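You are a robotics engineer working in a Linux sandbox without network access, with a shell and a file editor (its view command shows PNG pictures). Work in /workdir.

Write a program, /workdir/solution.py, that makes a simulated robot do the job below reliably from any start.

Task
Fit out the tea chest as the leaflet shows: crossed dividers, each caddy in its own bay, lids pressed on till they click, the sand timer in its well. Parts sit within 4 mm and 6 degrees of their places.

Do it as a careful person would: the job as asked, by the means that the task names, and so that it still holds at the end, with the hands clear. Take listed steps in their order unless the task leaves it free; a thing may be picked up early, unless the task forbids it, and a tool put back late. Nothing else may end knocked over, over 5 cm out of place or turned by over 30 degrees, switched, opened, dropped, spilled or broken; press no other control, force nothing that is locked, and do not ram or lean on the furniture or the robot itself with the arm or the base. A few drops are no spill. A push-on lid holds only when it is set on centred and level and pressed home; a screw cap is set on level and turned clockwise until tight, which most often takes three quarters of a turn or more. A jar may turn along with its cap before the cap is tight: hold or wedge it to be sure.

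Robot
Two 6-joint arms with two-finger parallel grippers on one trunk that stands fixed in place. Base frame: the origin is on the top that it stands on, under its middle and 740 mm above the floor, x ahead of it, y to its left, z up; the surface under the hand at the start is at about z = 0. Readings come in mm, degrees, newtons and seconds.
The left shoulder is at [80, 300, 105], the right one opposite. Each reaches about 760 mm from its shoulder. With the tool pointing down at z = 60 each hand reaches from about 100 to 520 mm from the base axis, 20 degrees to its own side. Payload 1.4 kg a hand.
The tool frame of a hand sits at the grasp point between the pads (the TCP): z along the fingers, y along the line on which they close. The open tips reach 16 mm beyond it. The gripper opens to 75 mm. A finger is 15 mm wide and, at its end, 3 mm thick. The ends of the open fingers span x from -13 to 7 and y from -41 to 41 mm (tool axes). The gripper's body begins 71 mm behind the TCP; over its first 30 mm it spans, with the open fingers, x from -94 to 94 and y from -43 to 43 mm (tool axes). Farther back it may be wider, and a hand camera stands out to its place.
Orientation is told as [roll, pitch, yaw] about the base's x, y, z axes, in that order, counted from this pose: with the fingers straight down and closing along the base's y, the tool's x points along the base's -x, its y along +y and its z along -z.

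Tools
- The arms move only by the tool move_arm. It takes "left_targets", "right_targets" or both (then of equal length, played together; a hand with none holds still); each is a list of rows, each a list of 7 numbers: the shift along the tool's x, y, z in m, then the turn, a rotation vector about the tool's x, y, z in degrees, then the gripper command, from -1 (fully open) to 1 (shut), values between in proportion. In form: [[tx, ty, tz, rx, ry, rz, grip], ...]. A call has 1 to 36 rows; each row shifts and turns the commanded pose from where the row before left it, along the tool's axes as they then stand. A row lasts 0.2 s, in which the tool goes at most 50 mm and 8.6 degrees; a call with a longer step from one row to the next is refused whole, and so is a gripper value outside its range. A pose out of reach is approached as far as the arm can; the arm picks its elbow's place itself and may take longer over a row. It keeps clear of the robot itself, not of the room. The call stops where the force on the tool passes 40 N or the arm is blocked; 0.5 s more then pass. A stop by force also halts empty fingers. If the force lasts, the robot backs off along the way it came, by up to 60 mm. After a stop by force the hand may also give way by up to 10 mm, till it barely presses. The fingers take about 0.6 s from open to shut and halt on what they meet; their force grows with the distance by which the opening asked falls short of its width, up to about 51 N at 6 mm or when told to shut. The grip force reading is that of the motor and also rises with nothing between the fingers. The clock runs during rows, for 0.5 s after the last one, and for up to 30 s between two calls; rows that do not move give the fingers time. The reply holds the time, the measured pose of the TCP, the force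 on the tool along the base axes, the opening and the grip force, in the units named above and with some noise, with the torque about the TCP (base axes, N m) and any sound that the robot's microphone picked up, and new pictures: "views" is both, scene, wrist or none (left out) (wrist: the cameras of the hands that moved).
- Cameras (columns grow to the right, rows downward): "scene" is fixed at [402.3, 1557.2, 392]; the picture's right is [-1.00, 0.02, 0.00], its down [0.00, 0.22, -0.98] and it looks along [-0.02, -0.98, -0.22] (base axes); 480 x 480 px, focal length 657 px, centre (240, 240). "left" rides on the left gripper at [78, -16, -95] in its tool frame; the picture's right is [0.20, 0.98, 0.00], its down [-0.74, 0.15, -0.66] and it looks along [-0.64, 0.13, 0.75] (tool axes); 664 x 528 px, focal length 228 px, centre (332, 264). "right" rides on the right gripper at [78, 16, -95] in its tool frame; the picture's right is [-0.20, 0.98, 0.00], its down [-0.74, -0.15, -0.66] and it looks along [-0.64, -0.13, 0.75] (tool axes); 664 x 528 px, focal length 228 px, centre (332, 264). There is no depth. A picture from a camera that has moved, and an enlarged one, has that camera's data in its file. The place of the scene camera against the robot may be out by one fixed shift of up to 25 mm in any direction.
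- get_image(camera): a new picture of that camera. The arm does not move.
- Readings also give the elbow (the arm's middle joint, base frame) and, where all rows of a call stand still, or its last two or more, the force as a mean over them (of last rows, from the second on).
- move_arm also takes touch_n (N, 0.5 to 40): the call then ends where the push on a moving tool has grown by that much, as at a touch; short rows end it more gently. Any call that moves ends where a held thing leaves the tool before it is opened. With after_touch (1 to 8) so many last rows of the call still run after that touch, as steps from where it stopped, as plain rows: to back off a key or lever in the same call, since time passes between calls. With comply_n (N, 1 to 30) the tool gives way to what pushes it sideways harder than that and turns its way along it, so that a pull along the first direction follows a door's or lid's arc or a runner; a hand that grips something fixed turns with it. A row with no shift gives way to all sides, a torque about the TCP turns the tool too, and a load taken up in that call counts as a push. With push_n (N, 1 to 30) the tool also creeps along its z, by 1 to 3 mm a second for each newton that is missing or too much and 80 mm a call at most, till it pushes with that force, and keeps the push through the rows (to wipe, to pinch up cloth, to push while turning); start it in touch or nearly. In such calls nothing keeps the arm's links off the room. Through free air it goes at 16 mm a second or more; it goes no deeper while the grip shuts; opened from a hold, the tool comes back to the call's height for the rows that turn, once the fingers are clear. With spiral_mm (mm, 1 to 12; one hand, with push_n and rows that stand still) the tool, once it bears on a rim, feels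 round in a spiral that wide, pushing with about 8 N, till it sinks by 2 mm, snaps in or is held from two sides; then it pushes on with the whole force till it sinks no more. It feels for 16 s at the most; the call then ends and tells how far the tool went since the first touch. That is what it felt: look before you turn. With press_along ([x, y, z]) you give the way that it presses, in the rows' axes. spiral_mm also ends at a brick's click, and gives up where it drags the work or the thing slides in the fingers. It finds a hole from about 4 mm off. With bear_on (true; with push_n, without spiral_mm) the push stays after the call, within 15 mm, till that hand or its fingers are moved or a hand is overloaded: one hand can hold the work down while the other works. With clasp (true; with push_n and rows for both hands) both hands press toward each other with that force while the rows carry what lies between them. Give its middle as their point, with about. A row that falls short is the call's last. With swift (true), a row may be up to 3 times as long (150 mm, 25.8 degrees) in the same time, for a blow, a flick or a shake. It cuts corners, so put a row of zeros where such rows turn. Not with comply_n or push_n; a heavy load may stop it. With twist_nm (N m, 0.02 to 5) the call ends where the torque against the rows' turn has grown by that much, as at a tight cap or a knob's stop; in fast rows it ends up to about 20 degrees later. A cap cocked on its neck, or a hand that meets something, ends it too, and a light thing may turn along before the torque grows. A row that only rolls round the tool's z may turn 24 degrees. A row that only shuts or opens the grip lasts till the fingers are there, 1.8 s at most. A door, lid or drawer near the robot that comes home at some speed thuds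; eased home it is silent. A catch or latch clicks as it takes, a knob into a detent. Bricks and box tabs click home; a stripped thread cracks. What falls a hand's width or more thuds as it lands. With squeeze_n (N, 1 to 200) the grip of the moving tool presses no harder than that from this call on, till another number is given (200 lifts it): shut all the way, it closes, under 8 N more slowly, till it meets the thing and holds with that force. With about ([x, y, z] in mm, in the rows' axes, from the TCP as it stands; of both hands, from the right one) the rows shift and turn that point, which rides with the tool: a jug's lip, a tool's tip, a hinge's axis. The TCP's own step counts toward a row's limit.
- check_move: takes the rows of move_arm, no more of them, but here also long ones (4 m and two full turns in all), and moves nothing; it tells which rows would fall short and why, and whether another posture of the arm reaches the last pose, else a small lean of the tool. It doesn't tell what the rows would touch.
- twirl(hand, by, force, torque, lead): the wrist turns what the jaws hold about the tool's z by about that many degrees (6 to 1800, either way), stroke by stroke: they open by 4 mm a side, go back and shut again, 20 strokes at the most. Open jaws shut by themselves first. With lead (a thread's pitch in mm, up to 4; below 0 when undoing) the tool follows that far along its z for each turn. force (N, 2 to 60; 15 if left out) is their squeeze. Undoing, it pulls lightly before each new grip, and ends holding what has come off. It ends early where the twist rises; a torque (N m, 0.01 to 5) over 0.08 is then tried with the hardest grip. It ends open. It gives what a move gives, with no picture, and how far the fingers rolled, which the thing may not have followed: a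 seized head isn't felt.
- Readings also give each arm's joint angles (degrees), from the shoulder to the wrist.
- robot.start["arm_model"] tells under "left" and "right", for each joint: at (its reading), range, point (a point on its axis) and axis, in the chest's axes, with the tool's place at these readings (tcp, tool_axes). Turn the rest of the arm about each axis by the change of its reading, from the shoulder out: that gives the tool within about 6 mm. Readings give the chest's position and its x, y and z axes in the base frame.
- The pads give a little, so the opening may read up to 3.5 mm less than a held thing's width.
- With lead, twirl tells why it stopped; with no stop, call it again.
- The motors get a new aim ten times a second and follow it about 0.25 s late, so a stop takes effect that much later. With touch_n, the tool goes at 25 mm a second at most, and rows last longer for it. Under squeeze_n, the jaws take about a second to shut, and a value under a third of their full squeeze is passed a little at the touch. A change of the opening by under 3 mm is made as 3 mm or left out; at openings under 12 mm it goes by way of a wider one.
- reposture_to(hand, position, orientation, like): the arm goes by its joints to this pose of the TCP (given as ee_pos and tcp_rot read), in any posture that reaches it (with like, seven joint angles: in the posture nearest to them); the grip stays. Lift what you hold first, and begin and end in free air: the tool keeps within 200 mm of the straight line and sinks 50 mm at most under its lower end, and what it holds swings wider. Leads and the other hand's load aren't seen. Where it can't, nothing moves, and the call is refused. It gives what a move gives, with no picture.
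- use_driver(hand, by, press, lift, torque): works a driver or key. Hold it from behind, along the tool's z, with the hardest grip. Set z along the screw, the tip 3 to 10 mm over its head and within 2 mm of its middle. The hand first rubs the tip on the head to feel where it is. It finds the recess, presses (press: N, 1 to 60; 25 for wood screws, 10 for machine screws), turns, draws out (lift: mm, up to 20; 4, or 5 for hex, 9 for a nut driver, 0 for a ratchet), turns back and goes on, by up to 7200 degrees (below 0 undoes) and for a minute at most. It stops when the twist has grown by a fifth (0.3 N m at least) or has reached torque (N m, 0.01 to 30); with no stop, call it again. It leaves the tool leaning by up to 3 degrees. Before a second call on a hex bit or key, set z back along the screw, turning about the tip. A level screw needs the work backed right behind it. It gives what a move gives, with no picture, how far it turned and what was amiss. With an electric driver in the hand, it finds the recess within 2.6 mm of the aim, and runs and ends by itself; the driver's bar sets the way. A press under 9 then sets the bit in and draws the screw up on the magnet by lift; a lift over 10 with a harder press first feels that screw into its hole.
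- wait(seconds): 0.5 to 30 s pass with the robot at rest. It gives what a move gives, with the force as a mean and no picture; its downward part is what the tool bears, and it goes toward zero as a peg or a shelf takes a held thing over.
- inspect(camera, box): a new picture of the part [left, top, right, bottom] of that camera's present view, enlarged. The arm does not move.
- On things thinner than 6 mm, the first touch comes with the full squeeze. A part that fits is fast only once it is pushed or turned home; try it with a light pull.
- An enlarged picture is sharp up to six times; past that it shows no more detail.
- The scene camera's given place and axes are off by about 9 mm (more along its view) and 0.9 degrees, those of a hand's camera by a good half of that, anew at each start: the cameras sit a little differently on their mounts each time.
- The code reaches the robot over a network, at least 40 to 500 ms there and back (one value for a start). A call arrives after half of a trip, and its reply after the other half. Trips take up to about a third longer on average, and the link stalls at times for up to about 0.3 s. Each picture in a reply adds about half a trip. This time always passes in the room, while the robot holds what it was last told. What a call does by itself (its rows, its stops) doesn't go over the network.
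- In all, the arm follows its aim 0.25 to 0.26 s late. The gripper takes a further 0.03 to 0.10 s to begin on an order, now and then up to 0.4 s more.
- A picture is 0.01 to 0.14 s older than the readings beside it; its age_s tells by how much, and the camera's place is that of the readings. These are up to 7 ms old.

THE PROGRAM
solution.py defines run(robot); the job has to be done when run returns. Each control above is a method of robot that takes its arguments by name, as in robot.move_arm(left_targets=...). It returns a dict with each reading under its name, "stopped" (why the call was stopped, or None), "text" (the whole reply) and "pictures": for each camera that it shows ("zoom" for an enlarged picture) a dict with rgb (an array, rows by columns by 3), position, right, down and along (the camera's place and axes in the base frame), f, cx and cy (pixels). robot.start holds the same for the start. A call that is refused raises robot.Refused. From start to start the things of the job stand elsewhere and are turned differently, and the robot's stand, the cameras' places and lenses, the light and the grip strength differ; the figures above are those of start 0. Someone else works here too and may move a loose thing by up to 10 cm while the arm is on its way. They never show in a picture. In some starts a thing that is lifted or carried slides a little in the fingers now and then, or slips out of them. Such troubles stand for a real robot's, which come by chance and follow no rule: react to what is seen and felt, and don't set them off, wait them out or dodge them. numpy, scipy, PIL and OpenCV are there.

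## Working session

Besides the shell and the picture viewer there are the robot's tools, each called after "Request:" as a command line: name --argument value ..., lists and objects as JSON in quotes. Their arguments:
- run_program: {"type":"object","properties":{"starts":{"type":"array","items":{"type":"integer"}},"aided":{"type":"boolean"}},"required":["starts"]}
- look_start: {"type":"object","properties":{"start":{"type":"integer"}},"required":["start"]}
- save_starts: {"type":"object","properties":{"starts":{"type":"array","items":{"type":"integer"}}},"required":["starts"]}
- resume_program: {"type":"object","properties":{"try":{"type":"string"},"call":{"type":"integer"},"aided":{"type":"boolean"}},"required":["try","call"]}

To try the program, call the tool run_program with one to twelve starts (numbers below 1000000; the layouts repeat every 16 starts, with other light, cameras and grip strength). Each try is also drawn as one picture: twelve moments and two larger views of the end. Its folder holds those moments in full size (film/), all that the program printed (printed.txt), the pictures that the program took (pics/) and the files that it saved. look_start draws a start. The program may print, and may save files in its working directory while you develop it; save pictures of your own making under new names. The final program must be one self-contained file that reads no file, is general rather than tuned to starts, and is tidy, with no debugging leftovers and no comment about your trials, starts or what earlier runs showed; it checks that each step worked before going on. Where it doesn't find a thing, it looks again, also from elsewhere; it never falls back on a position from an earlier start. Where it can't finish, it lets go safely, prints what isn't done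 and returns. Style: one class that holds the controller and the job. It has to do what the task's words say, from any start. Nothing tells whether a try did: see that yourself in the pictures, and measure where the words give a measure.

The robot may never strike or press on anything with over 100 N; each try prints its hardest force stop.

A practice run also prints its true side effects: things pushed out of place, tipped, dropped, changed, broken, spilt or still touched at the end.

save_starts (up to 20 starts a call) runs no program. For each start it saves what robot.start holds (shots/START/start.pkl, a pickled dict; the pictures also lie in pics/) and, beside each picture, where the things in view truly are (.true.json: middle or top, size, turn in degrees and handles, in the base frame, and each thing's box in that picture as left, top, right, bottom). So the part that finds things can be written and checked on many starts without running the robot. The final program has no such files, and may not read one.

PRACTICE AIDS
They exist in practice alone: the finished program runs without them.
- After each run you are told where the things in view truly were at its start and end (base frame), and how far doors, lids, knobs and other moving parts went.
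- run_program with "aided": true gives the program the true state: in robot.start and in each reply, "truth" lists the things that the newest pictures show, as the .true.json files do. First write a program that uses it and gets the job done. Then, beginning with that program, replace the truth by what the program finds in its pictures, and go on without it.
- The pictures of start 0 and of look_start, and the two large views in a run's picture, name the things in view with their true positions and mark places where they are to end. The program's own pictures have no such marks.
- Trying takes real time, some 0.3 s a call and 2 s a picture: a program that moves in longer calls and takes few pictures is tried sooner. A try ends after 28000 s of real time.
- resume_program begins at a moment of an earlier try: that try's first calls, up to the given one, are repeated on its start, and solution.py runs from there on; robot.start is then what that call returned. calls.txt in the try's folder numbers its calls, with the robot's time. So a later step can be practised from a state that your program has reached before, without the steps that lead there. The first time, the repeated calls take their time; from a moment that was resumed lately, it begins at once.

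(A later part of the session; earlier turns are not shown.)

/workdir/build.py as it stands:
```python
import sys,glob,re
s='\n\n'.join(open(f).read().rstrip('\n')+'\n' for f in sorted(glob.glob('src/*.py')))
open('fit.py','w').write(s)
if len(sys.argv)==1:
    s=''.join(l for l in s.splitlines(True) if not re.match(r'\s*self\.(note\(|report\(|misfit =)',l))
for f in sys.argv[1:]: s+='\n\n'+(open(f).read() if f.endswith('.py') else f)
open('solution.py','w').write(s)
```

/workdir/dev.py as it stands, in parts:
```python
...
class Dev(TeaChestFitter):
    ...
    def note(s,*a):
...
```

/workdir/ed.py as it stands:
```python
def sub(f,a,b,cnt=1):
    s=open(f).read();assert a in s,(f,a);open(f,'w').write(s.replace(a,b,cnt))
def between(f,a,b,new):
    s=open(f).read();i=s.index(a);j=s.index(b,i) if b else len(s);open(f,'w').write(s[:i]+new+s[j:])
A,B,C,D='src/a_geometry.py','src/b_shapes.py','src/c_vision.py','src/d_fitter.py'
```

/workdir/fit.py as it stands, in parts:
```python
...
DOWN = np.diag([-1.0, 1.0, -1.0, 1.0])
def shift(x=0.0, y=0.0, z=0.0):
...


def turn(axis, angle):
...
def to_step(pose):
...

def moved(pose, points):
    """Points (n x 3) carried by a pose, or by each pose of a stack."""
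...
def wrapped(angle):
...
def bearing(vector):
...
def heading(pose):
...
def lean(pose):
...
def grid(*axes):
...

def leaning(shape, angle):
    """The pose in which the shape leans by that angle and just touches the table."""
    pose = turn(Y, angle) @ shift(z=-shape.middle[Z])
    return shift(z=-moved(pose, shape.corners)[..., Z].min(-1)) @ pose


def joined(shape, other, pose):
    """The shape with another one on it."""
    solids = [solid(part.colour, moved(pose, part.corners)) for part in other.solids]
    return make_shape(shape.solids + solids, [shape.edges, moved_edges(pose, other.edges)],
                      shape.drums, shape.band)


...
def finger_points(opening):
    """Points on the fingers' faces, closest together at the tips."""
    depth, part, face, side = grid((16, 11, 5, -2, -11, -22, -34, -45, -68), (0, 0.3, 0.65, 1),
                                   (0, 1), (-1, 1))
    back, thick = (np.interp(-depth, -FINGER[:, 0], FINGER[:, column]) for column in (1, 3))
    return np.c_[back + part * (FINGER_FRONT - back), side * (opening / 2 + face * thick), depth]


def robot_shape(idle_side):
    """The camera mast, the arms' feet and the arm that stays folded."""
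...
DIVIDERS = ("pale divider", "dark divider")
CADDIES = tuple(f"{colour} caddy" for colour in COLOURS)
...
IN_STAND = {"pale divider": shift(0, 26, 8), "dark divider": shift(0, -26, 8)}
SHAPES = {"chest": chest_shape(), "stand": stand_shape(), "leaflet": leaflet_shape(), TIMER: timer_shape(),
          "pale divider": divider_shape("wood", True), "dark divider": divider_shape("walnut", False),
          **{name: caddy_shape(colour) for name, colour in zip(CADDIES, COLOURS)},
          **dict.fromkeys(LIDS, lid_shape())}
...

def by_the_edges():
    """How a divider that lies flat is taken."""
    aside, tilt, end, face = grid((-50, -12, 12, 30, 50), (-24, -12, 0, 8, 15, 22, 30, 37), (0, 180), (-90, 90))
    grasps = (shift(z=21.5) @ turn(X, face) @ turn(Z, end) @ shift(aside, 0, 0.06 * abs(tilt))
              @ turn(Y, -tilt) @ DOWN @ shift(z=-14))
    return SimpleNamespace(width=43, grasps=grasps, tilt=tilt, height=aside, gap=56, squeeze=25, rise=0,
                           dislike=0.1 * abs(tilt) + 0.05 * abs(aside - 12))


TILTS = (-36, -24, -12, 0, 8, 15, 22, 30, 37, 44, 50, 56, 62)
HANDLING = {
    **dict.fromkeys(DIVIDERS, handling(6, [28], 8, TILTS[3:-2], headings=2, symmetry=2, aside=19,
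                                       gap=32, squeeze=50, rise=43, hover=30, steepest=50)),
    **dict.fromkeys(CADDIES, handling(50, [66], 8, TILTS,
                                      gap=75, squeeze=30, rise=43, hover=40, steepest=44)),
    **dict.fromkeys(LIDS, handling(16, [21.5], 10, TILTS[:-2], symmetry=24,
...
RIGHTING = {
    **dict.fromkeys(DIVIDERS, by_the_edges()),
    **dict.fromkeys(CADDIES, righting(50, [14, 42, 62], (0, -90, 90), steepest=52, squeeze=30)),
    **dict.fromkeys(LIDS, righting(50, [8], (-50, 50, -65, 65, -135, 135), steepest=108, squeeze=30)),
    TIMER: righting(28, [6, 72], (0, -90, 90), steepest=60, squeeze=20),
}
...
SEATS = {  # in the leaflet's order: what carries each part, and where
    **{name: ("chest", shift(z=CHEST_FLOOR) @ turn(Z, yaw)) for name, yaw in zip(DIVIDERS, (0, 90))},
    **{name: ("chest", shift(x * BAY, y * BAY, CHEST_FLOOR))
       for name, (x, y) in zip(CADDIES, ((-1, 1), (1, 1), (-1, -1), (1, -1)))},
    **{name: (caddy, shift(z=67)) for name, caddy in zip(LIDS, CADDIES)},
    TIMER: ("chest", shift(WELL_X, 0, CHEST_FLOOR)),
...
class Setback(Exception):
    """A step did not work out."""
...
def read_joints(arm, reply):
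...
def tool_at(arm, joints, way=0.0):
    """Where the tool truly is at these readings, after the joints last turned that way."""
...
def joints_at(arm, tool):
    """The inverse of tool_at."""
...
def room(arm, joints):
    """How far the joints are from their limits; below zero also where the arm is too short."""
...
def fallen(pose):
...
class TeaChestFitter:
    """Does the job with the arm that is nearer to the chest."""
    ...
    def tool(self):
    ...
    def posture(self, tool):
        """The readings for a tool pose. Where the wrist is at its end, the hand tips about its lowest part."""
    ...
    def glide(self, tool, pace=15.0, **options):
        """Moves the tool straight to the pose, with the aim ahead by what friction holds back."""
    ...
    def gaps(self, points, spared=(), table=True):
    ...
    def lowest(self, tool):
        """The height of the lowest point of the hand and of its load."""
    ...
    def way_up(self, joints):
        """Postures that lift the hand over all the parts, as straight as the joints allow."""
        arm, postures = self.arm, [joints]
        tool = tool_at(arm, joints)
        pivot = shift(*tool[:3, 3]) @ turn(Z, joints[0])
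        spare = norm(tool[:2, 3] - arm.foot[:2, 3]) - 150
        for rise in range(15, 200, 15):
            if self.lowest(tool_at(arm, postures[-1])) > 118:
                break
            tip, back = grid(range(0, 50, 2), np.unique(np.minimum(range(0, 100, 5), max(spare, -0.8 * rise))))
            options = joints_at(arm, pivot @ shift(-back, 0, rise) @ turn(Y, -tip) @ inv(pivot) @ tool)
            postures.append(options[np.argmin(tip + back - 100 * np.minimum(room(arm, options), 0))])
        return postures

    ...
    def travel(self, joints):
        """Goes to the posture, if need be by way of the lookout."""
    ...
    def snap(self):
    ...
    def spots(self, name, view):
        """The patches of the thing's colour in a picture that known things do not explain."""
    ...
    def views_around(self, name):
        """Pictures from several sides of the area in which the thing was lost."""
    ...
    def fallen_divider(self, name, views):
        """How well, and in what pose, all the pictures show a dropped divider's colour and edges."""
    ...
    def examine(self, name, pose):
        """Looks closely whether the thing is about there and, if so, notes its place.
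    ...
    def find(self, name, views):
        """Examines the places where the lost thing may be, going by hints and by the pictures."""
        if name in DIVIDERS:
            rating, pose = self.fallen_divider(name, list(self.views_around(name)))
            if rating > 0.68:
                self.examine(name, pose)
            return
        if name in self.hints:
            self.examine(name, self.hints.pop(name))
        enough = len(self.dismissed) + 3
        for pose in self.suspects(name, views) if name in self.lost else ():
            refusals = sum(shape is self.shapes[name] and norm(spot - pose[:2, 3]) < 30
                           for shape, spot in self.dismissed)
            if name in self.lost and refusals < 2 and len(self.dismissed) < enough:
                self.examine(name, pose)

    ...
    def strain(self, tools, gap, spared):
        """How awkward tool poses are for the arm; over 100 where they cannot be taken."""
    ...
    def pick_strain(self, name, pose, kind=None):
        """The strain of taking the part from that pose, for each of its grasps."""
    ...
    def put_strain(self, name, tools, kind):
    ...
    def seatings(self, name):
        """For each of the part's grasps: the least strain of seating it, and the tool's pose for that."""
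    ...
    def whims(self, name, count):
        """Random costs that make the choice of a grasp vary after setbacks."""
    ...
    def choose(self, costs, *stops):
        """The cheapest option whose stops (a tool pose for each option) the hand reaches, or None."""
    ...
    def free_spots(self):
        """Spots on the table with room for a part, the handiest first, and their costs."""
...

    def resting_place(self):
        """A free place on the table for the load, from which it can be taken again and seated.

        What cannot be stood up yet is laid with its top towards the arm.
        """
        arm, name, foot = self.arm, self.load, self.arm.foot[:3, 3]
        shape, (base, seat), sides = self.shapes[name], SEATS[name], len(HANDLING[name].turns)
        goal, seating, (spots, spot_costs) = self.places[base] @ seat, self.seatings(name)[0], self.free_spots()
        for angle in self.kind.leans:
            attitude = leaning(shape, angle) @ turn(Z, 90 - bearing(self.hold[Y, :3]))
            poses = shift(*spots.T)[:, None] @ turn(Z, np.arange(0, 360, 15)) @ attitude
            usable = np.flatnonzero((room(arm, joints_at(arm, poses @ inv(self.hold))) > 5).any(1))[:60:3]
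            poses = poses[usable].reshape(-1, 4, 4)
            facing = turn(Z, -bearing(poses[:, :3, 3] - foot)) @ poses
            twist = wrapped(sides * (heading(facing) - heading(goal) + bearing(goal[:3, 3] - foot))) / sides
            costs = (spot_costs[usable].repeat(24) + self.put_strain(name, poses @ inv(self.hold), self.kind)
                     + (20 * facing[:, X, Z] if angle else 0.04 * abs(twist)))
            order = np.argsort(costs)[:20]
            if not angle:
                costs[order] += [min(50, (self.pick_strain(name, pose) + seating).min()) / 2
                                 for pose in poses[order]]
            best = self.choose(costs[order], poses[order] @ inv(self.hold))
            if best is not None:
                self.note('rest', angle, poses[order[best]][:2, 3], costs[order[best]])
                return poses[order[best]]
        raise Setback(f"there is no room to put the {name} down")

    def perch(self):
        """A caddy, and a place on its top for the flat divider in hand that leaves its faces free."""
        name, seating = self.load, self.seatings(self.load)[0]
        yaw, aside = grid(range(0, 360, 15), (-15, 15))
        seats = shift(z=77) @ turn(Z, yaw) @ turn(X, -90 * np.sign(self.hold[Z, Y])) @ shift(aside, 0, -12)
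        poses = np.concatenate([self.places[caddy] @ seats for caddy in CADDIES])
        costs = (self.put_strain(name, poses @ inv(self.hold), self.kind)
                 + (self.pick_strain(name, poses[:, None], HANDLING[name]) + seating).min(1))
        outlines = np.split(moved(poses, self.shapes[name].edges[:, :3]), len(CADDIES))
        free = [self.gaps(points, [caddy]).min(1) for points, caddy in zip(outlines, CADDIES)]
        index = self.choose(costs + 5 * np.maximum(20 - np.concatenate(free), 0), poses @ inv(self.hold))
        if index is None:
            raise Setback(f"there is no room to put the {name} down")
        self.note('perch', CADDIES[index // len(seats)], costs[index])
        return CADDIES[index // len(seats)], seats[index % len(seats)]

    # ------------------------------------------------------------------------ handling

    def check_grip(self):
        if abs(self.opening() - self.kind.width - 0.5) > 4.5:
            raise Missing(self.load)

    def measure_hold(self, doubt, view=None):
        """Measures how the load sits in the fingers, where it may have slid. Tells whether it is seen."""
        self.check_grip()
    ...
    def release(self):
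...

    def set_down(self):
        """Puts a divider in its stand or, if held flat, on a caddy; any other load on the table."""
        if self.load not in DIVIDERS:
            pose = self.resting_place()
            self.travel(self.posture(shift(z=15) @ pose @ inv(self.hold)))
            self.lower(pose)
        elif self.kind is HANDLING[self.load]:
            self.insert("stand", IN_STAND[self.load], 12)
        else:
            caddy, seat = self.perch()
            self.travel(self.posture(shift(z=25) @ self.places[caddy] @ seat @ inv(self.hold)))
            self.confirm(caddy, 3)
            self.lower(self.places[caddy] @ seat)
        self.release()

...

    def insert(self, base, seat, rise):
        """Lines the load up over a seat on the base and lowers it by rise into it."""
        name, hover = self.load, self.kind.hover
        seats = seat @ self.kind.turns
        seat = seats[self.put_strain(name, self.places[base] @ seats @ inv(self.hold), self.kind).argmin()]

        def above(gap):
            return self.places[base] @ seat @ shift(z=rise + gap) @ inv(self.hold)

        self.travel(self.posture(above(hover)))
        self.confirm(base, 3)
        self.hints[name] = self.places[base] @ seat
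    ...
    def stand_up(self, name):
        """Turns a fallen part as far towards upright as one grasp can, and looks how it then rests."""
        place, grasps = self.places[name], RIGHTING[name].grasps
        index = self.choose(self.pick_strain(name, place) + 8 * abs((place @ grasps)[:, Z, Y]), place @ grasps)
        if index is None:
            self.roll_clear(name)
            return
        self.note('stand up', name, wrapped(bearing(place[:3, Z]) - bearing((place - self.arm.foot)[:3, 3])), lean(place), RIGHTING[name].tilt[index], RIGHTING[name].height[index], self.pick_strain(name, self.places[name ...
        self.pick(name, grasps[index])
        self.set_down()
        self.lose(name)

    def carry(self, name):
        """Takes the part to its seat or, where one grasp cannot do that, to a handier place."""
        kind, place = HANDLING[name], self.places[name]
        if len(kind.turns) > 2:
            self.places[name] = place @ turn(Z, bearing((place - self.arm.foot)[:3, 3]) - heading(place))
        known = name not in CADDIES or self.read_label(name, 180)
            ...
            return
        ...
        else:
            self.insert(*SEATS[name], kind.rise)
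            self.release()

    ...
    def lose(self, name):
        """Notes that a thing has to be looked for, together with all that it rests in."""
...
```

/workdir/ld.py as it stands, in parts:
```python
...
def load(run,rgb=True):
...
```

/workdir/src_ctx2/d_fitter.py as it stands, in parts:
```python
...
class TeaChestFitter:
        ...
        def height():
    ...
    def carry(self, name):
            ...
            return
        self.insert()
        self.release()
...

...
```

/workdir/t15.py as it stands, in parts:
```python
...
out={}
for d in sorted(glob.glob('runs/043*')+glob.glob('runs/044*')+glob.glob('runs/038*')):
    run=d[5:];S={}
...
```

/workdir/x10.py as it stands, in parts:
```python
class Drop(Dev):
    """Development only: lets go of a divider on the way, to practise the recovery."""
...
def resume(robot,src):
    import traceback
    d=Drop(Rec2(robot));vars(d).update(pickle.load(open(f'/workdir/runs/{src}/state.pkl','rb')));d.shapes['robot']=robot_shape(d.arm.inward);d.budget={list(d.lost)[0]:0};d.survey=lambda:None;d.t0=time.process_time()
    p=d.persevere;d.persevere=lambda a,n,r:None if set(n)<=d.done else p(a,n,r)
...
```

```bash
cd /workdir && ls runs | cut -c1-3 | uniq -c | tr '\n' ' '; echo; for d in runs/0[1-4]*; do if [ -f $d/log.txt ] && ! grep -q DROP $d/log.txt && grep -q "END" $d/log.txt; then echo "$d $(grep END $d/log.txt | cut -d']' -f2) $(grep -c 'TROUBLE.*divider' $d/log.txt)"; fi; done | awk '{n++; if($5>0||$3<11) print} END{print n}'
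cat > t18.py <<'E'
from fits import *
import glob,time,sys
import fit as F
rng=np.random.default_rng(1)
def edge(aside,tilt):
    aside, tilt, end, face = grid(aside,tilt, (0, 180), (-90, 90))
    grasps = (shift(z=21.5) @ turn(X, face) @ turn(Z, end) @ shift(aside, 0, 0.06 * abs(tilt)) @ turn(Y, -tilt) @ DOWN @ shift(z=-14))
    return SimpleNamespace(width=43, grasps=grasps, tilt=tilt, aside=aside, gap=56, squeeze=25, rise=0,dislike=0*tilt)
K=edge((-45,-20,0,20,45),(-36,-24,-12,0,15,30,45))
for d in sorted(glob.glob('runs/044*')):
    st=pickle.load(open(d+'/state.pkl','rb'))
    s=TeaChestFitter(SimpleNamespace(start=load(d[5:],False)[0]['out']));vars(s).update(st);s.shapes['robot']=robot_shape(s.arm.inward)
    n=list(s.lost)[0];seating=s.seatings(n)[0]
    rel=lambda P:(round(norm((P-s.arm.foot)[:2,3])))
    # perches
    yaw,aside,face=grid(range(0,360,15),(-15,15),(-90,90))
    seats=shift(z=77)@turn(Z,yaw)@turn(X,face)@shift(aside,0,-12)
    PD=np.concatenate([s.places[c]@seats for c in CADDIES])
    fr=np.concatenate([s.gaps(p,[c]).min(1) for p,c in zip(np.split(moved(PD,SHAPES[n].edges[:,:3]),4),CADDIES)])
    cD=(s.pick_strain(n,PD[:,None],HANDLING[n])+seating).min(1)+5*np.maximum(12-fr,0)
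    yaw,end,x=grid((0,180),(-90,90),(-15,0,15))
    PC=s.places['stand']@IN_STAND[n]@shift(x)@turn(Z,yaw)@shift(z=60.5)@turn(Y,end)@shift(z=-21.5)
    cC=(s.pick_strain(n,PC[:,None],HANDLING[n])+seating).min(1)
    out=[]
    G={}
    for k,(P,c) in dict(D=(PD,cD),C=(PC,cC)).items():
        o=np.argsort(c)[:60];P,c=P[o],c[o]
        G[k]=(s.put_strain(n,P[:,None]@K.grasps,K)+c[:,None]).min(0)
    R=[]
    while len(R)<20:
        t=rng.uniform();p=(t*s.places['stand']+(1-t)*s.places['chest'])[:2,3]+rng.normal(0,50,2)
        P=shift(*p,3)@turn(Z,rng.uniform(0,360))@turn(X,rng.choice([-90,90]))@shift(z=-21.5)
        if s.gaps(moved(P,SHAPES[n].edges[:,:3]),table=False).min()<1: continue
        c=s.pick_strain(n,P,K)
        R.append((c.min(),(c+G['D']).min(),(c+G['C']).min()))
    R=np.array(R)
    print(d[9:],'stand',rel(s.places['stand']),'best D,C',cD.min().round(),cC.min().round(),'ok pick,D,C',(R<70).mean(0),'either',(R[:,1:].min(1)<70).mean(),np.median(R,0).round())
E
python t18.py
```

```text
      2 016       1 017       1 018       1 019       2 020       1 021       1 022       2 023       6 024       6 025       6 026      12 027       4 028       4 029       5 030       6 031       3 032       5 033       3 034       6 035       2 036       1 037       6 038       6 039       1 040       1 041       1 042       6 043      10 044       1 045 
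runs/020_start12  END 8 599.70 0
runs/020_start2  END 7 801.90 0
runs/026_start96  END 11 694.60 1
runs/027_start165  END 3 780.20 0
runs/027_start172  END 0 228.20 0
runs/033_start12  END 6 1086.10 0
runs/043_start223  END 1 591.00 1
runs/045_start5  END 0 310.80 15
58
start0 stand 477 best D,C 118.0 13.0 ok pick,D,C [1.  0.  0.1] either 0.1 [  5. 125. 135.]
start1 stand 399 best D,C 112.0 1006.0 ok pick,D,C [1. 0. 0.] either 0.0 [   5.  124. 1120.]
start10 stand 274 best D,C 6.0 1008.0 ok pick,D,C [0.9  0.45 0.  ] either 0.45 [   5.  117. 1044.]
start12 stand 380 best D,C 5.0 1007.0 ok pick,D,C [1.  0.4 0. ] either 0.4 [   5.  120. 1122.]
start13 stand 371 best D,C 3.0 113.0 ok pick,D,C [0.95 0.55 0.  ] either 0.55 [  5.  27. 230.]
start3 stand 433 best D,C 4.0 1005.0 ok pick,D,C [0.95 0.7  0.  ] either 0.7 [   5.   16. 1123.]
start4 stand 433 best D,C 121.0 15.0 ok pick,D,C [0.95 0.   0.55] either 0.55 [  5. 127.  39.]
start5 stand 325 best D,C 5.0 112.0 ok pick,D,C [1.   0.35 0.  ] either 0.35 [  5. 121. 229.]
start6 stand 422 best D,C 130.0 1006.0 ok pick,D,C [0.85 0.   0.  ] either 0.0 [   5.  136. 1119.]
start8 stand 352 best D,C 113.0 15.0 ok pick,D,C [1.   0.   0.65] either 0.65 [  5. 125.  27.]
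```

```bash
cd /workdir && cp -r src src_ctx7 && cat > e18.py <<'E'
from ed import *
between(B,'def leaning(','def joined','''def leaning(shape, angle, roll=np.eye(4)):
    """The pose in which the shape, once rolled, leans by that angle and just touches the table."""
    pose = turn(Y, angle) @ roll @ shift(z=-shape.middle[Z])
    return shift(z=-moved(pose, shape.corners)[..., Z].min(-1)) @ pose


''')
sub(B,'''(0, 0.3, 0.65, 1),
''','''np.linspace(0, 1, 7),
''')
between(D,'def by_the_edges','TILTS = ','''def by_the_edges():
    """How a divider that lies flat is taken: best so that the hand can stand it on an end."""
    aside, tilt, end, face = grid((-52, -40, -15, 15, 40, 52), range(-45, 46, 9), (0, 180), (-90, 90))
    grasps = (shift(z=21.5) @ turn(X, face) @ turn(Z, end) @ shift(aside, 0, 0.08 * abs(tilt))
              @ turn(Y, -tilt) @ DOWN @ shift(z=-14))
    dislike = 0.3 * (52 - abs(aside)) + np.interp(-tilt * np.sign(aside), (9, 27, 45), (30, 5, 0))
    return SimpleNamespace(width=43, grasps=grasps, dislike=dislike, leans=(-90, 90, 0, 180),
                           gap=54, squeeze=25, rise=0)


''')
between(D,'    def perch(self)','    # ------------------------------------------------------------------------ handling','')
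between(D,'    def set_down(self)','    def insert(self','''    def set_down(self):
        """Puts the load on the table or, if it is a divider held by its faces, in its stand."""
        if self.load in DIVIDERS and self.kind is HANDLING[self.load]:
            self.insert("stand", IN_STAND[self.load], 12)
        else:
            pose = self.resting_place()
            self.travel(self.posture(shift(z=15) @ pose @ inv(self.hold)))
            if self.measure_hold(1.5):
                self.glide(shift(z=8) @ pose @ inv(self.hold))
            self.glide(shift(z=-12) @ pose @ inv(self.hold), pace=2.5, touch_n=4)
            self.note('lowered', to_step(inv(pose) @ self.tool() @ self.hold), self.arm.joints)
        self.release()

''')
sub(D,'''        for angle in self.kind.leans:
            attitude = leaning(shape, angle) @ turn(Z, 90 - bearing(self.hold[Y, :3]))
            poses = shift(*spots.T)[:, None] @ turn(Z, np.arange(0, 360, 15)) @ attitude
''','''        across = self.hold[Y, :3]
        roll = turn(Z, 90 - bearing(across)) if shape.drums else turn(X, -90 * np.sign(across[Z]))
        for angle in self.kind.leans:
            poses = shift(*spots.T)[:, None] @ turn(Z, np.arange(0, 360, 15)) @ leaning(shape, angle, roll)
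''')
sub(D,'''            if not angle:
                costs[order] += [min(50, (self.pick_strain(name, pose) + seating).min()) / 2
''','''            if not angle or name in DIVIDERS:
                costs[order] += [min(50, (self.pick_strain(name, pose, HANDLING[name]) + seating).min()) / 2
''')
sub(D,"RIGHTING[name].tilt[index], RIGHTING[name].height[index],","to_step(grasps[index]).round(), 180 - lean(place @ grasps[index]),")
sub(D,'''        if name in DIVIDERS:
            rating, pose = self.fallen_divider(name, list(self.views_around(name)))
            if rating > 0.68:
                self.examine(name, pose)
            return
        if name in self.hints:
            self.examine(name, self.hints.pop(name))
''','''        if name in DIVIDERS:
            rating, pose = self.fallen_divider(name, list(self.views_around(name)))
            if rating > 0.68:
                self.examine(name, pose)
            return
        if name in self.hints:
            self.examine(name, self.hints.pop(name))
''')
E
python e18.py && python build.py dev.py && cat > t18.py <<'E'
from fits import *
import glob,time,sys
import fit as F
from multiprocessing import Pool
def go(d):
    rng=np.random.default_rng(1)
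    st=pickle.load(open(d+'/state.pkl','rb'))
    s=TeaChestFitter(SimpleNamespace(start=load(d[5:],False)[0]['out']));vars(s).update(st);s.shapes['robot']=robot_shape(s.arm.inward)
    n=list(s.lost)[0];seating=s.seatings(n)[0];K=RIGHTING[n];s.reaches=lambda t:True
    R=[];L=[];s.note=lambda *a:L.append(a)
    while len(R)<8:
        t=rng.uniform();p=(t*s.places['stand']+(1-t)*s.places['chest'])[:2,3]+rng.normal(0,50,2)
        P=shift(*p,3)@turn(Z,rng.uniform(0,360))@turn(X,rng.choice([-90,90]))@shift(z=-21.5)
        if s.gaps(moved(P,SHAPES[n].edges[:,:3]),table=False).min()<1: continue
        s.load=None
        c=s.pick_strain(n,P,K);i=c.argmin()
        if c[i]>100: R.append('nopick');continue
        s.load,s.kind,s.hold=n,K,inv(K.grasps[i])
        try: Q=s.resting_place()
        except Setback: R.append('noroom');continue
        R.append(f'{c[i]:.0f}/{L[-1][1]}/{(s.pick_strain(n,Q,HANDLING[n])+seating).min():.0f}/j{joints_at(s.arm,Q@K.grasps[i])[4]:.0f}')
    return d[9:],R
for d,R in Pool(4).map(go,sorted(glob.glob('runs/044*'))): print(d,*R)
E
time python t18.py
```

```text
start0 23/90/1007/j72 39/180/1019/j-36 12/90/12/j52 12/-90/1007/j-60 9/-90/1007/j-52 9/90/1007/j-52 9/-90/1007/j-52 10/90/1007/j-44
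start1 32/-90/1006/j-72 34/90/1006/j77 18/-90/1006/j-63 9/90/1007/j54 25/-90/1006/j63 23/90/1007/j72 24/90/1006/j63 14/90/1006/j61
start10 35/180/1018/j-9 35/90/13/j-6 50/180/1015/j-7 13/-90/1007/j-63 13/-90/1007/j63 15/90/1008/j-60 11/90/1007/j63 17/90/1008/j-63
start12 23/90/1006/j-59 12/90/1010/j64 28/-90/126/j74 24/-90/1006/j-70 17/-90/1006/j-59 22/-90/1006/j-59 9/-90/1006/j-50 24/-90/1006/j-70
start13 13/-90/1006/j62 24/-90/130/j-55 25/-90/1006/j70 23/90/175/j-43 12/-90/1006/j62 10/-90/1007/j-53 14/-90/1006/j62 9/90/1006/j54
start3 10/-90/1007/j44 12/90/1007/j60 24/90/1007/j-72 9/-90/1007/j44 10/90/1007/j52 9/90/1007/j52 9/90/1007/j-53 11/90/1007/j-62
start4 11/90/1007/j63 34/-90/1006/j75 11/-90/1007/j-50 26/90/1007/j-55 8/-90/1007/j-50 8/-90/1007/j-41 27/90/1007/j-65 8/-90/1007/j-50
start5 20/-90/1007/j-54 37/0/1192/j18 36/180/1018/j16 11/90/1007/j53 9/-90/1007/j-55 22/90/1007/j53 8/-90/1007/j-55 24/-90/1006/j-74
start6 36/180/1016/j17 8/-90/1006/j-55 35/180/1016/j-10 9/90/1006/j44 35/-90/1172/j-72 8/90/1006/j53 14/90/1006/j-64 8/90/1006/j-55
start8 34/-90/1005/j78 13/90/239/j-62 12/90/239/j-62 12/90/221/j62 nopick 9/90/1015/j46 29/90/114/j72 14/90/239/j-62
real	1m5.794s
user	2m8.219s
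sys	0m1.500s
```

```bash
cd /workdir && python - <<'E'
from ed import *
sub(D,'''            costs = (spot_costs[usable].repeat(24) + self.put_strain(name, poses @ inv(self.hold), self.kind)
                     + (20 * facing[:, X, Z] if angle else 0.04 * abs(twist)))
''','''            costs = spot_costs[usable].repeat(24) + self.put_strain(name, poses @ inv(self.hold), self.kind)
            if shape.drums:
                costs += 20 * facing[:, X, Z] if angle else 0.04 * abs(twist)
''')
sub(D,"What cannot be stood up yet is laid with its top towards the arm.","A round part that cannot be stood up yet is laid with its top towards the arm.")
E
python build.py dev.py && time python t18.py
```

```text
start0 23/90/1112/j-72 39/180/1013/j-1 12/90/9/j18 12/-90/1112/j61 9/-90/1112/j53 9/90/1112/j53 9/-90/1112/j53 10/90/1007/j-44
start1 32/-90/123/j5 34/90/116/j59 18/-90/1006/j-63 9/90/19/j5 25/-90/1138/j-63 23/90/19/j7 24/90/1138/j-63 14/90/1138/j-63
start10 35/180/1018/j-9 35/90/13/j-6 50/180/1009/j-4 13/-90/13/j-4 13/-90/1007/j63 15/90/1118/j63 11/90/1007/j63 17/90/1118/j63
start12 23/90/116/j-2 12/90/1128/j-61 28/-90/126/j74 24/-90/1006/j-70 17/-90/1073/j-2 22/-90/1056/j65 9/-90/1073/j-2 24/-90/1006/j-70
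start13 13/-90/1006/j62 24/-90/1124/j70 25/-90/1006/j70 23/90/1124/j62 12/-90/1006/j62 10/-90/12/j-3 14/-90/1006/j62 9/90/1006/j54
start3 10/-90/1007/j44 12/90/1132/j-62 24/90/1130/j72 9/-90/1007/j44 10/90/1132/j-53 9/90/1132/j-53 9/90/1007/j-53 11/90/1007/j-62
start4 11/90/1132/j-58 34/-90/1132/j-65 11/-90/1007/j-50 26/90/1007/j-58 8/-90/1007/j-50 8/-90/1007/j-41 27/90/1007/j-65 8/-90/1007/j-50
start5 20/-90/1116/j53 37/0/1187/j12 36/180/1011/j7 11/90/1118/j-56 9/-90/1007/j-56 22/90/1007/j53 8/-90/1007/j-56 24/-90/1116/j71
start6 36/180/1012/j13 8/-90/1006/j-55 35/180/1115/j-0 9/90/1176/j-46 35/-90/1176/j-72 8/90/1176/j-55 14/90/1006/j-64 8/90/1006/j-55
start8 34/-90/1104/j-31 13/90/115/j32 12/90/115/j32 12/90/113/j32 nopick 9/90/1043/j-50 29/90/121/j-72 14/90/115/j32
real	1m5.315s
user	2m7.100s
sys	0m1.545s
```

```bash
cd /workdir && cat > t19.py <<'E'
from fits import *
import glob,time,sys
from multiprocessing import Pool
def G(aside,tilt,end,face): return shift(z=21.5) @ turn(X, face) @ turn(Z, end) @ shift(aside, 0, 0.08 * abs(tilt)) @ turn(Y, -tilt) @ DOWN @ shift(z=-14)
def go(d):
    st=pickle.load(open(d+'/state.pkl','rb'))
    s=TeaChestFitter(SimpleNamespace(start=load(d[5:],False)[0]['out']));vars(s).update(st);s.shapes['robot']=robot_shape(s.arm.inward)
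    n=list(s.lost)[0];seating=s.seatings(n)[0];K=RIGHTING[n];s.reaches=lambda t:True
    spots,sc=s.free_spots();ok=sc<100;spots,sc=spots[ok][::4],sc[ok][::4];R=[len(spots)]
    for aside,tilt,face in product((52,-52),(27,45),(90,-90)):
        tilt=-tilt*np.sign(aside);g=G(aside,tilt,0,face);roll=turn(X,-face)
        P=(shift(*spots.T)[:,None]@turn(Z,np.arange(0,360,15))@leaning(SHAPES[n],-90*np.sign(aside),roll)).reshape(-1,4,4)
        c=s.put_strain(n,P@g,K);i=np.flatnonzero(c<100)
        if not len(i): R.append(f't{tilt} noput');continue
        c2=(s.pick_strain(n,P[i][:,None],HANDLING[n])+seating).min(1);t=c[i]+c2+sc.repeat(24)[i];b=t.argmin()
        R.append(f'| t{tilt} {len(i)}/{(t<100).sum()} c{t[b]:.0f} r{norm((P[i[b]]-s.arm.foot)[:2,3]):.0f} j{joints_at(s.arm,P[i[b]]@g)[4]:.0f}')
    return d[9:],R
for d,R in Pool(4).map(go,sorted(glob.glob('runs/044*'))): print(d,*R)
E
time python t19.py
```

```text
start0 32 | t-27 192/42 c17 r383 j18 | t-27 192/9 c23 r379 j-3 | t-45 245/47 c17 r383 j12 | t-45 245/13 c22 r379 j-2 | t27 71/0 c125 r589 j-63 | t27 71/2 c44 r275 j62 | t45 147/3 c31 r263 j-46 | t45 147/7 c23 r231 j45
start1 55 | t-27 418/22 c22 r415 j9 | t-27 418/10 c26 r263 j-61 | t-45 471/25 c21 r445 j15 | t-45 471/12 c25 r263 j-40 | t27 123/3 c34 r263 j-64 | t27 123/2 c38 r244 j62 | t45 207/5 c25 r263 j-45 | t45 207/2 c35 r244 j45
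start10 33 | t-27 241/6 c29 r418 j19 | t-27 241/8 c21 r370 j-3 | t-45 317/9 c29 r418 j13 | t-45 317/18 c21 r370 j-2 | t27 80/0 c154 r143 j47 | t27 80/1 c48 r143 j-46 | t45 167/1 c54 r141 j26 | t45 167/1 c44 r143 j-37
start12 59 | t-27 415/0 c124 r236 j-49 | t-27 415/0 c124 r274 j-56 | t-45 549/0 c122 r506 j25 | t-45 549/0 c123 r274 j-37 | t27 246/0 c125 r274 j-61 | t27 246/0 c126 r249 j65 | t45 427/0 c124 r249 j-43 | t45 427/0 c125 r261 j47
start13 54 | t-27 310/20 c19 r389 j9 | t-27 310/30 c17 r390 j-4 | t-45 456/23 c19 r389 j6 | t-45 456/42 c17 r390 j-2 | t27 141/5 c30 r240 j-61 | t27 141/3 c31 r238 j63 | t45 280/6 c30 r240 j-45 | t45 280/4 c30 r238 j46
start3 73 | t-27 558/32 c19 r379 j2 | t-27 558/50 c21 r245 j-13 | t-45 708/36 c19 r379 j2 | t-45 708/56 c21 r388 j-25 | t27 235/1 c40 r259 j-61 | t27 235/2 c32 r251 j62 | t45 451/2 c29 r348 j-42 | t45 451/6 c24 r273 j45
start4 37 | t-27 304/0 c121 r386 j7 | t-27 304/0 c124 r385 j7 | t-45 358/0 c121 r386 j6 | t-45 358/0 c124 r385 j6 | t27 116/0 c129 r577 j-60 | t27 116/0 c141 r167 j-46 | t45 209/0 c134 r551 j-41 | t45 209/0 c131 r511 j46
start5 76 | t-27 512/51 c21 r510 j26 | t-27 512/26 c21 r425 j-14 | t-45 647/63 c19 r426 j8 | t-45 647/34 c18 r425 j-10 | t27 185/0 c128 r569 j-63 | t27 185/5 c35 r216 j57 | t45 365/2 c44 r113 j25 | t45 365/7 c34 r216 j43
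start6 31 | t-27 178/0 c124 r419 j54 | t-27 178/0 c123 r417 j-50 | t-45 249/0 c123 r419 j37 | t-45 249/0 c123 r417 j-35 | t27 75/0 c134 r522 j-64 | t27 75/0 c136 r480 j60 | t45 157/0 c132 r456 j-44 | t45 157/0 c133 r467 j42
start8 24 | t-27 176/0 c124 r229 j-2 | t-27 176/0 c125 r229 j-2 | t-45 240/0 c123 r234 j17 | t-45 240/0 c125 r224 j17 | t27 88/0 c132 r307 j-63 | t27 88/0 c128 r307 j62 | t45 169/0 c132 r213 j45 | t45 169/0 c125 r244 j45
real	2m5.391s
user	3m56.208s
sys	0m9.918s
```

```bash
cd /workdir && L=""; for d in runs/0*; do if [ -f $d/rec.pkl ] && ! grep -q DROP $d/log.txt 2>/dev/null; then L="$L ${d#runs/}"; fi; done; echo $L | wc -w; python - $L <<'E' 2>&1 | cut -c1-170
import sys,glob,numpy as np
from ld import load
N={}
for d in sys.argv[1:]:
    try: R=load(d,False)
    except Exception: continue
    last={}
    for b in R:
        if b['name']!='move_arm': continue
        h='left' if 'left_targets' in b['args'] else 'right'
        a=last.get(h);last[h]=b
        if not a: continue
        if a['args'][h+'_targets'][-1][6]<1 and b['args'][h+'_targets'][-1][6]==1 and b['out'][h+'_opening']>3:
            k=min((6,16,28,50),key=lambda w:abs(w-b['out'][h+'_opening']));N[k]=N.get(k,0)+1
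        if a['args'][h+'_targets'][-1][6]==1 and a['out'][h+'_opening']>4 and b['out'][h+'_opening']<a['out'][h+'_opening']-3.5:
            print(d,b['n'],len(b['args'][h+'_targets']),a['out'][h+'_opening'],b['out'][h+'_opening'],np.int_(a['out'][h+'_ee_pos']),np.int_(b['out'][h+'_ee_pos']))
print(N)
E
```

```text
72
024_start4 349 27 14.5 0.0 [518 610  50] [504 439 193]
025_start11 317 24 14.6 0.0 [588 583  49] [477 507 153]
025_start13 331 24 14.6 0.0 [324 167  46] [382  11 188]
025_start9 441 20 27.1 7.8 [286 114  91] [287 114 150]
025_start9 442 3 7.8 0.0 [287 114 150] [287 114 150]
026_start104 163 30 48.5 29.0 [134 -62  90] [135 -63 146]
026_start104 164 3 29.0 0.0 [135 -63 146] [136 -63 147]
026_start11 396 27 14.6 0.0 [665 519  45] [578 384 170]
026_start11 421 23 14.6 0.0 [636 430  46] [517 339  58]
027_start165 187 18 49.0 23.8 [261 205  88] [263 205 181]
027_start165 188 3 23.8 0.0 [263 205 181] [263 205 181]
033_start9 219 36 48.7 14.7 [144  80  85] [144  81 140]
033_start9 220 3 14.7 0.0 [144  81 140] [144  81 140]
035_start208 356 4 14.8 0.0 [488 460  29] [486 459  47]
035_start208 407 28 14.4 0.0 [635 595  45] [480 517 185]
043_start223 127 19 5.1 0.0 [213   3  64] [215   4 138]
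043_start227 446 28 14.8 0.0 [463 185  51] [462 184 108]
{6: 114, 50: 265, 16: 292, 28: 57}
```

```bash
cd /workdir && python - <<'E'
from ed import *
between(D,'def by_the_edges','TILTS = ','''def by_the_edges():
    """How a divider that lies flat is taken: best so that the hand can stand it on an end."""
    aside, tilt, end, face = grid((-45, -15, 15, 40, 52), range(-36, 37, 9), (0, 180), (-90, 90))
    grasps = (shift(z=21.5) @ turn(X, face) @ turn(Z, end) @ shift(aside, 0, 0.08 * abs(tilt))
              @ turn(Y, -tilt) @ DOWN @ shift(z=-14))
    dislike = np.where(aside > 15, np.interp(tilt, (-36, -27, -9), (0, 3, 30)) + 0.3 * (52 - aside), 30)
    return SimpleNamespace(width=43, grasps=grasps, dislike=dislike, leans=(-90, 90, 0, 180),
                           gap=54, squeeze=25, rise=0)


''')
between(D,'    def resting_place(self)','    # ------------------------------------------------------------------------ handling','''    def prospects(self, poses, costs):
        """The costs of poses for the load, with those of taking it up again and seating it from there.

        A round part that cannot be stood up yet is best laid with its top towards the arm.
        """
        name, foot, (base, seat) = self.load, self.arm.foot[:3, 3], SEATS[self.load]
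        if name in DIVIDERS:
            kind = (RIGHTING if abs(poses[0, Z, Y]) > 0.5 else HANDLING)[name]
            return costs + [self.pick_strain(name, pose, kind).min() for pose in poses]
        facing = turn(Z, -bearing(poses[:, :3, 3] - foot)) @ poses
        if fallen(poses[0]):
            return costs + 20 * facing[:, X, Z]
        goal, seating, sides = self.places[base] @ seat, self.seatings(name)[0], len(HANDLING[name].turns)
        twist = wrapped(sides * (heading(facing) - heading(goal) + bearing(goal[:3, 3] - foot))) / sides
        costs, later = costs + 0.04 * abs(twist), np.full(len(poses), 50.0)
        for index in np.argsort(costs)[:20]:
            later[index] = min(50, (self.pick_strain(name, poses[index]) + seating).min())
        return costs + later / 2

    def resting_place(self):
        """A free place on the table for the load, at the first of its leans that can be had."""
        arm, name, shape = self.arm, self.load, self.shapes[self.load]
        (spots, spot_costs), grasp = self.free_spots(), inv(self.hold)
        roll = turn(Z, 90 - bearing(grasp[:3, Y])) if shape.drums else turn(X, -90 * np.sign(grasp[Z, Y]))
        for angle in self.kind.leans:
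            poses = shift(*spots.T)[:, None] @ turn(Z, np.arange(0, 360, 15)) @ leaning(shape, angle, roll)
            usable = np.flatnonzero((room(arm, joints_at(arm, poses @ grasp)) > 5).any(1))[:60:3]
            poses = poses[usable].reshape(-1, 4, 4)
            costs = spot_costs[usable].repeat(24) + self.put_strain(name, poses @ grasp, self.kind)
            poses, costs = poses[costs < 100], costs[costs < 100]
            best = self.choose(self.prospects(poses, costs), poses @ grasp) if len(poses) else None
            if best is not None:
                self.note('rest', angle, poses[best][:2, 3], costs[best])
                return poses[best]
        raise Setback(f"there is no room to put the {name} down")

''')
E
python build.py dev.py && sed -i 's|{(s.pick_strain(n,Q,HANDLING\[n\])+seating).min():.0f}|{s.pick_strain(n,Q).min():.0f},{(s.pick_strain(n,Q,HANDLING[n])+seating).min():.0f}|' t18.py && time python t18.py
```

```text
Still running in the background as job /tmp/bash_jobs.1000/9f7623a34557 (pid 11332).
```

```bash
cd /workdir && cat /tmp/bash_jobs.1000/9f7623a34557/std*; nproc; free -m; ps aux --sort=-%cpu | head -6 | cut -c1-150
```

```text
2
               total        used        free      shared  buff/cache   available
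Mem:            3984         738        2977          13         538        3246
Swap:              0           0           0
USER       PID %CPU %MEM    VSZ   RSS TTY      STAT START   TIME COMMAND
```

```bash
cd /workdir && kill -- -$(cat /tmp/bash_jobs.1000/9f7623a34557/pid); python - <<'E'
from ed import *
sub(D,'''        if name in DIVIDERS:
            kind = (RIGHTING if abs(poses[0, Z, Y]) > 0.5 else HANDLING)[name]
            return costs + [self.pick_strain(name, pose, kind).min() for pose in poses]
''','''        if name in DIVIDERS and abs(poses[0, Z, Y]) < 0.5:
            return costs + self.pick_strain(name, poses[:, None], HANDLING[name]).min(1)
''')
sub(D,"A round part that cannot be stood up yet is best laid with its top towards the arm.","What cannot be stood up yet is best laid with its top towards the arm.")
E
python build.py dev.py && sed -i 's/Pool(4)/Pool(2)/' t18.py && time timeout 500 python t18.py
```

```text
start0 35/0/7,1019/j0 35/180/7,1019/j-9 10/90/4,9/j18 35/180/7,1019/j9 7/-90/7,14/j-3 13/90/7,14/j-3 26/-90/7,14/j-4 9/90/7,14/j-3
start1 31/-90/6,116/j-28 34/90/6,117/j35 31/90/6,19/j7 6/90/6,19/j5 34/180/11,1015/j-0 22/90/6,19/j7 35/0/11,1015/j-9 35/0/11,1015/j-0
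start10 34/180/35,1018/j-0 35/90/6,13/j-6 39/180/11,1015/j-7 11/-90/6,13/j-4 35/180/35,1018/j-9 35/0/35,1012/j0 35/0/35,1018/j-9 35/0/35,1018/j9
start12 28/90/5,114/j-68 13/90/4,113/j-46 35/180/39,1013/j2 35/180/39,1013/j2 15/-90/5,114/j-58 25/-90/5,114/j-68 7/-90/5,114/j-49 35/180/24,1013/j2
start13 34/180/9,1017/j1 35/90/9,16/j-6 35/180/9,1017/j1 35/0/12,1014/j0 35/180/9,1017/j-8 8/-90/6,12/j-3 35/180/9,1017/j-8 9/90/9,16/j-3
start3 35/180/8,1019/j-9 35/0/8,1019/j0 35/0/8,1019/j-0 34/180/8,1019/j0 8/90/5,14/j2 11/90/5,14/j2 9/90/6,115/j2 9/90/6,115/j2
start4 11/90/4,116/j7 34/180/7,1020/j-5 35/180/7,1020/j13 35/-90/4,116/j8 25/90/4,116/j8 34/180/7,1020/j12 34/0/7,1020/j4 10/-90/6,118/j7
start5 35/180/8,1018/j7 35/0/35,1016/j-1 35/180/8,1018/j-1 35/-90/5,13/j-45 7/-90/5,13/j-29 35/-90/5,13/j-45 35/180/8,1018/j-1 25/90/8,115/j34
start6 36/180/7,1016/j17 35/90/5,120/j30 35/180/7,1016/j-10 34/0/7,1016/j-1 35/180/7,1016/j-10 34/-90/6,123/j-22 34/-90/5,120/j31 34/0/7,1016/j-1
start8 34/0/7,282/j0 11/90/5,114/j-2 10/90/5,114/j-2 10/90/4,113/j-2 nopick 8/90/4,113/j24 28/90/5,115/j-39 12/90/5,114/j-2
real	1m51.978s
user	3m30.243s
sys	0m3.902s
```

```bash
cd /workdir && python - <<'E'
from ed import *
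sub(D,'''        if name in DIVIDERS and abs(poses[0, Z, Y]) < 0.5:
            return costs + self.pick_strain(name, poses[:, None], HANDLING[name]).min(1)
''','''        if name in DIVIDERS:
            kind = (RIGHTING if abs(poses[0, Z, Y]) > 0.5 else HANDLING)[name]
            return costs + self.strain(poses[:, None] @ kind.grasps[kind.dislike <= 3], kind.gap, [name]).min(1)
''')
sub(D,"turn(X, -90 * np.sign(grasp[Z, Y]))","turn(X, -90 * round(grasp[Z, Y]))")
between(D,'    def set_down(self)','''        seats = seat @ self.kind.turns''','''    def set_down(self):
        """Puts the load on the table."""
        pose = self.resting_place()
        self.travel(self.posture(shift(z=15) @ pose @ inv(self.hold)))
        if self.measure_hold(1.5):
            self.glide(shift(z=8) @ pose @ inv(self.hold))
        self.glide(shift(z=-12) @ pose @ inv(self.hold), pace=2.5, touch_n=4)
        self.note('lowered', to_step(inv(pose) @ self.tool() @ self.hold), self.arm.joints)
        self.release()

    def insert(self):
        """Lines the load up over its seat and lowers it into it."""
        name, rise, hover = self.load, self.kind.rise, self.kind.hover
        base, seat = SEATS[name]
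''')
sub(D,"self.insert(*SEATS[name], kind.rise)","self.insert()")
sub(D,'''symmetry=2, aside=19,
''','''symmetry=2, aside=19, leans=(0,),
''')
sub(D,'''        for rise in range(15, 200, 15):
            if self.lowest(tool_at(arm, postures[-1])) > 118:
''','''        tops = [moved(self.places[name], self.shapes[name].corners)[:, Z].max()
                for name in self.places.keys() & DIVIDERS]
        for rise in range(15, 200, 15):
            if self.lowest(tool_at(arm, postures[-1])) > max([93, *tops]) + 25:
''')
sub(D,'''        """Turns a fallen part as far towards upright as one grasp can, and looks how it then rests."""
        place, grasps = self.places[name], RIGHTING[name].grasps
        index = self.choose(self.pick_strain(name, place) + 8 * abs((place @ grasps)[:, Z, Y]), place @ grasps)
''','''        """Turns a fallen part as far towards upright as one grasp can; a round one may then roll off."""
        place, grasps = self.places[name], RIGHTING[name].grasps
        costs = self.pick_strain(name, place) + 8 * abs((place @ grasps)[:, Z, Y])
        index = self.choose(costs + self.whims(name, len(costs)) / 2, place @ grasps)
''')
sub(D,'''        self.set_down()
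        self.lose(name)
''','''        self.set_down()
        if self.shapes[name].drums:
            self.lose(name)
''')
E
cat >> x10.py <<'E'
_rel=Drop.release
def rel(s):
    n=s.load;_rel(s);s.snap();s.note('TRUTH',[{k:T[k] for k in('centre','tilt','yaw')} for T in s.robot.truths if T['name']==n][:1])
Drop.release=rel
E
python build.py dev.py x10.py "COLLECT=False;run=lambda r:resume(r,'044_start5')"
```

```text
(no output)
```

Request:
resume_program --try "044_start5" --call 90 --aided true

```text
start 5: the program ran to its end; ended at 337 s after 73 calls; force stops 0; side effects: none; picture: runs/046_start5/film.png
truly, at the start (base frame, mm): tea chest middle [375.0, 97.0, 26.0], turned 26.0 degrees; pale divider middle [401.0, 356.0, 30.0], turned -48.0 degrees; dark divider middle [363.0, 321.0, 30.0], turned -48.0 degrees; tea caddy middle [386.0, -151.0, 37.0], turned 131.0 degrees; tea caddy middle [264.0, 209.0, 37.0], turned 49.0 degrees; tea caddy middle [207.0, 19.0, 37.0], turned 49.0 degrees; tea caddy middle [128.0, 82.0, 37.0], turned 118.0 degrees; sand timer middle [137.0, -206.0, 39.0], turned -72.0 degrees; caddy lid middle [586.0, 418.0, 14.0], turned -76.0 degrees; caddy lid middle [653.0, 551.0, 14.0], turned 124.0 degrees; caddy lid middle [473.0, 238.0, 14.0], turned 14.0 degrees; caddy lid middle [323.0, 444.0, 14.0], turned -176.0 degrees; divider stand middle [382.0, 338.0, 10.0], turned -138.0 degrees; leaflet middle [626.0, -31.0, 133.0], turned -134.0 degrees
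truly, at the end (base frame, mm): tea chest middle [376.0, 97.0, 26.0], turned 26.0 degrees; pale divider middle [355.0, 87.0, 31.0], turned -154.0 degrees; dark divider middle [362.0, 320.0, 30.0], turned -48.0 degrees; tea caddy middle [386.0, -151.0, 37.0], turned 131.0 degrees; tea caddy middle [264.0, 209.0, 37.0], turned 49.0 degrees; tea caddy middle [207.0, 19.0, 37.0], turned 49.0 degrees; tea caddy middle [128.0, 82.0, 37.0], turned 118.0 degrees; sand timer middle [137.0, -206.0, 39.0], turned -72.0 degrees; caddy lid middle [586.0, 418.0, 14.0], turned -76.0 degrees; caddy lid middle [653.0, 551.0, 14.0], turned 124.0 degrees; caddy lid middle [474.0, 241.0, 14.0], turned 14.0 degrees; caddy lid middle [323.0, 444.0, 14.0], turned -176.0 degrees; divider stand middle [381.0, 337.0, 10.0], turned -138.0 degrees; leaflet middle [626.0, -31.0, 133.0], turned -134.0 degrees
```

```bash
cd /workdir && grep -v " fit \|board" runs/046*/log.txt | cut -c1-200 | head -60
```

```text
[19 12s] examine pale divider 0.93 0.99 1.00 90.33 [375. 224.   4.] 2.28
[19 12s] verdict 1.00
[19 12s] TRUTH [{'centre': [373.0, 225.0, 3.0], 'tilt': 90, 'yaw': 19.0}]
[20 12s] stand up pale divider 125.90 90.33 [  56.  -15.   22.   19. -118. -118.] 17.92 23.67
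[31 13s] closed 42.20 [ 3.02  0.96 -1.84 -0.14  0.58 -0.15]
[34 14s] rest -90 [470.75 461.48] 8.74
[38 14s] lowered [ 0.72  8.04 -1.89 -0.36 -0.24 -2.79] [ 22.21  -5.76 140.44 -27.14   6.15   3.54]
[41 15s] TRUTH [{'centre': [460.0, 477.0, 61.0], 'tilt': 90, 'yaw': -150.0}]
[43 15s] plan pale divider 11 9.03 5.63 37
[55 16s] closed 5.00 [-0.01 -0.35 -0.72  0.15  0.04  0.47]
[60 17s] hover pale divider [-0.11  2.04 76.06  0.29 -0.31 -0.05] 3.81
[66 17s]   wiggle 2.50 [-1.48  0.99 42.06  0.25  0.38  0.33]
[67 17s]   wiggle 2.50 [ 0.01  1.42 36.52  0.26  0.31  0.04]
[70 17s] down [-0.73  0.6   0.37  0.2  -0.04  0.13]
[73 17s] TRUTH [{'centre': [355.0, 87.0, 31.0], 'tilt': 0, 'yaw': -154.0}]
[74 17s] sits pale divider [0.11 0.1  0.77 0.   0.   0.37]
[74 17s] END 1 335.50
```

```bash
cd /workdir && cat >> x10.py <<'E'
def auto(r,pre):
    import glob
    def miss(d):
        a=pickle.load(open(d,'rb'))['arm'];return norm(read_joints(a,r.start)-a.joints)
    resume(r,min(glob.glob(f'/workdir/runs/{pre}*/state.pkl'),key=miss).split('/')[-2])
E
python build.py dev.py x10.py "COLLECT=False;run=lambda r:auto(r,'044')"; ./ex 046_start5 34 41 200
```

```text
[34] rest -90 [470.75 461.48] 8.74
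[38] lowered [ 0.72 8.04 -1.89 -0.36 -0.24 -2.79] [ 22.21 -5.76 140.44 -27.14 6.15 3.54]
[41] TRUTH [{'centre': [460.0, 477.0, 61.0], 'tilt': 90, 'yaw': -150.0}]
```

Request:
resume_program --try "044_start13" --call 90 --aided true

```text
start 13: the program ran to its end; ended at 600 s after 229 calls; force stops 0; side effects: none; picture: runs/047_start13/film.png
truly, at the start (base frame, mm): tea chest middle [350.0, -206.0, 26.0], turned 178.0 degrees; pale divider middle [315.0, -5.0, 30.0], turned 4.0 degrees; dark divider middle [318.0, -56.0, 30.0], turned 4.0 degrees; tea caddy middle [214.0, -494.0, 37.0], turned 49.0 degrees; tea caddy middle [339.0, -488.0, 37.0], turned 75.0 degrees; tea caddy middle [300.0, -344.0, 37.0], turned 172.0 degrees; tea caddy middle [545.0, -589.0, 37.0], turned 6.0 degrees; sand timer middle [428.0, -416.0, 39.0], turned -26.0 degrees; caddy lid middle [220.0, 159.0, 14.0], turned -90.0 degrees; caddy lid middle [327.0, 169.0, 14.0], turned 3.0 degrees; caddy lid middle [494.0, -68.0, 14.0], turned -147.0 degrees; caddy lid middle [170.0, -40.0, 14.0], turned -148.0 degrees; leaflet middle [660.0, -312.0, 133.0], turned -93.0 degrees; divider stand middle [316.0, -30.0, 10.0], turned -86.0 degrees
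truly, at the end (base frame, mm): tea chest middle [350.0, -206.0, 26.0], turned 178.0 degrees; pale divider middle [373.0, -206.0, 31.0], turned 178.0 degrees; dark divider middle [318.0, -56.0, 30.0], turned 4.0 degrees; tea caddy middle [214.0, -494.0, 37.0], turned 49.0 degrees; tea caddy middle [339.0, -488.0, 37.0], turned 75.0 degrees; tea caddy middle [300.0, -344.0, 37.0], turned 172.0 degrees; tea caddy middle [545.0, -589.0, 37.0], turned 6.0 degrees; sand timer middle [428.0, -416.0, 39.0], turned -26.0 degrees; caddy lid middle [220.0, 159.0, 14.0], turned -90.0 degrees; caddy lid middle [327.0, 169.0, 14.0], turned 3.0 degrees; caddy lid middle [494.0, -68.0, 14.0], turned -147.0 degrees; caddy lid middle [170.0, -40.0, 14.0], turned -148.0 degrees; divider stand middle [316.0, -31.0, 10.0], turned -86.0 degrees; leaflet middle [660.0, -312.0, 133.0], turned -93.0 degrees
```

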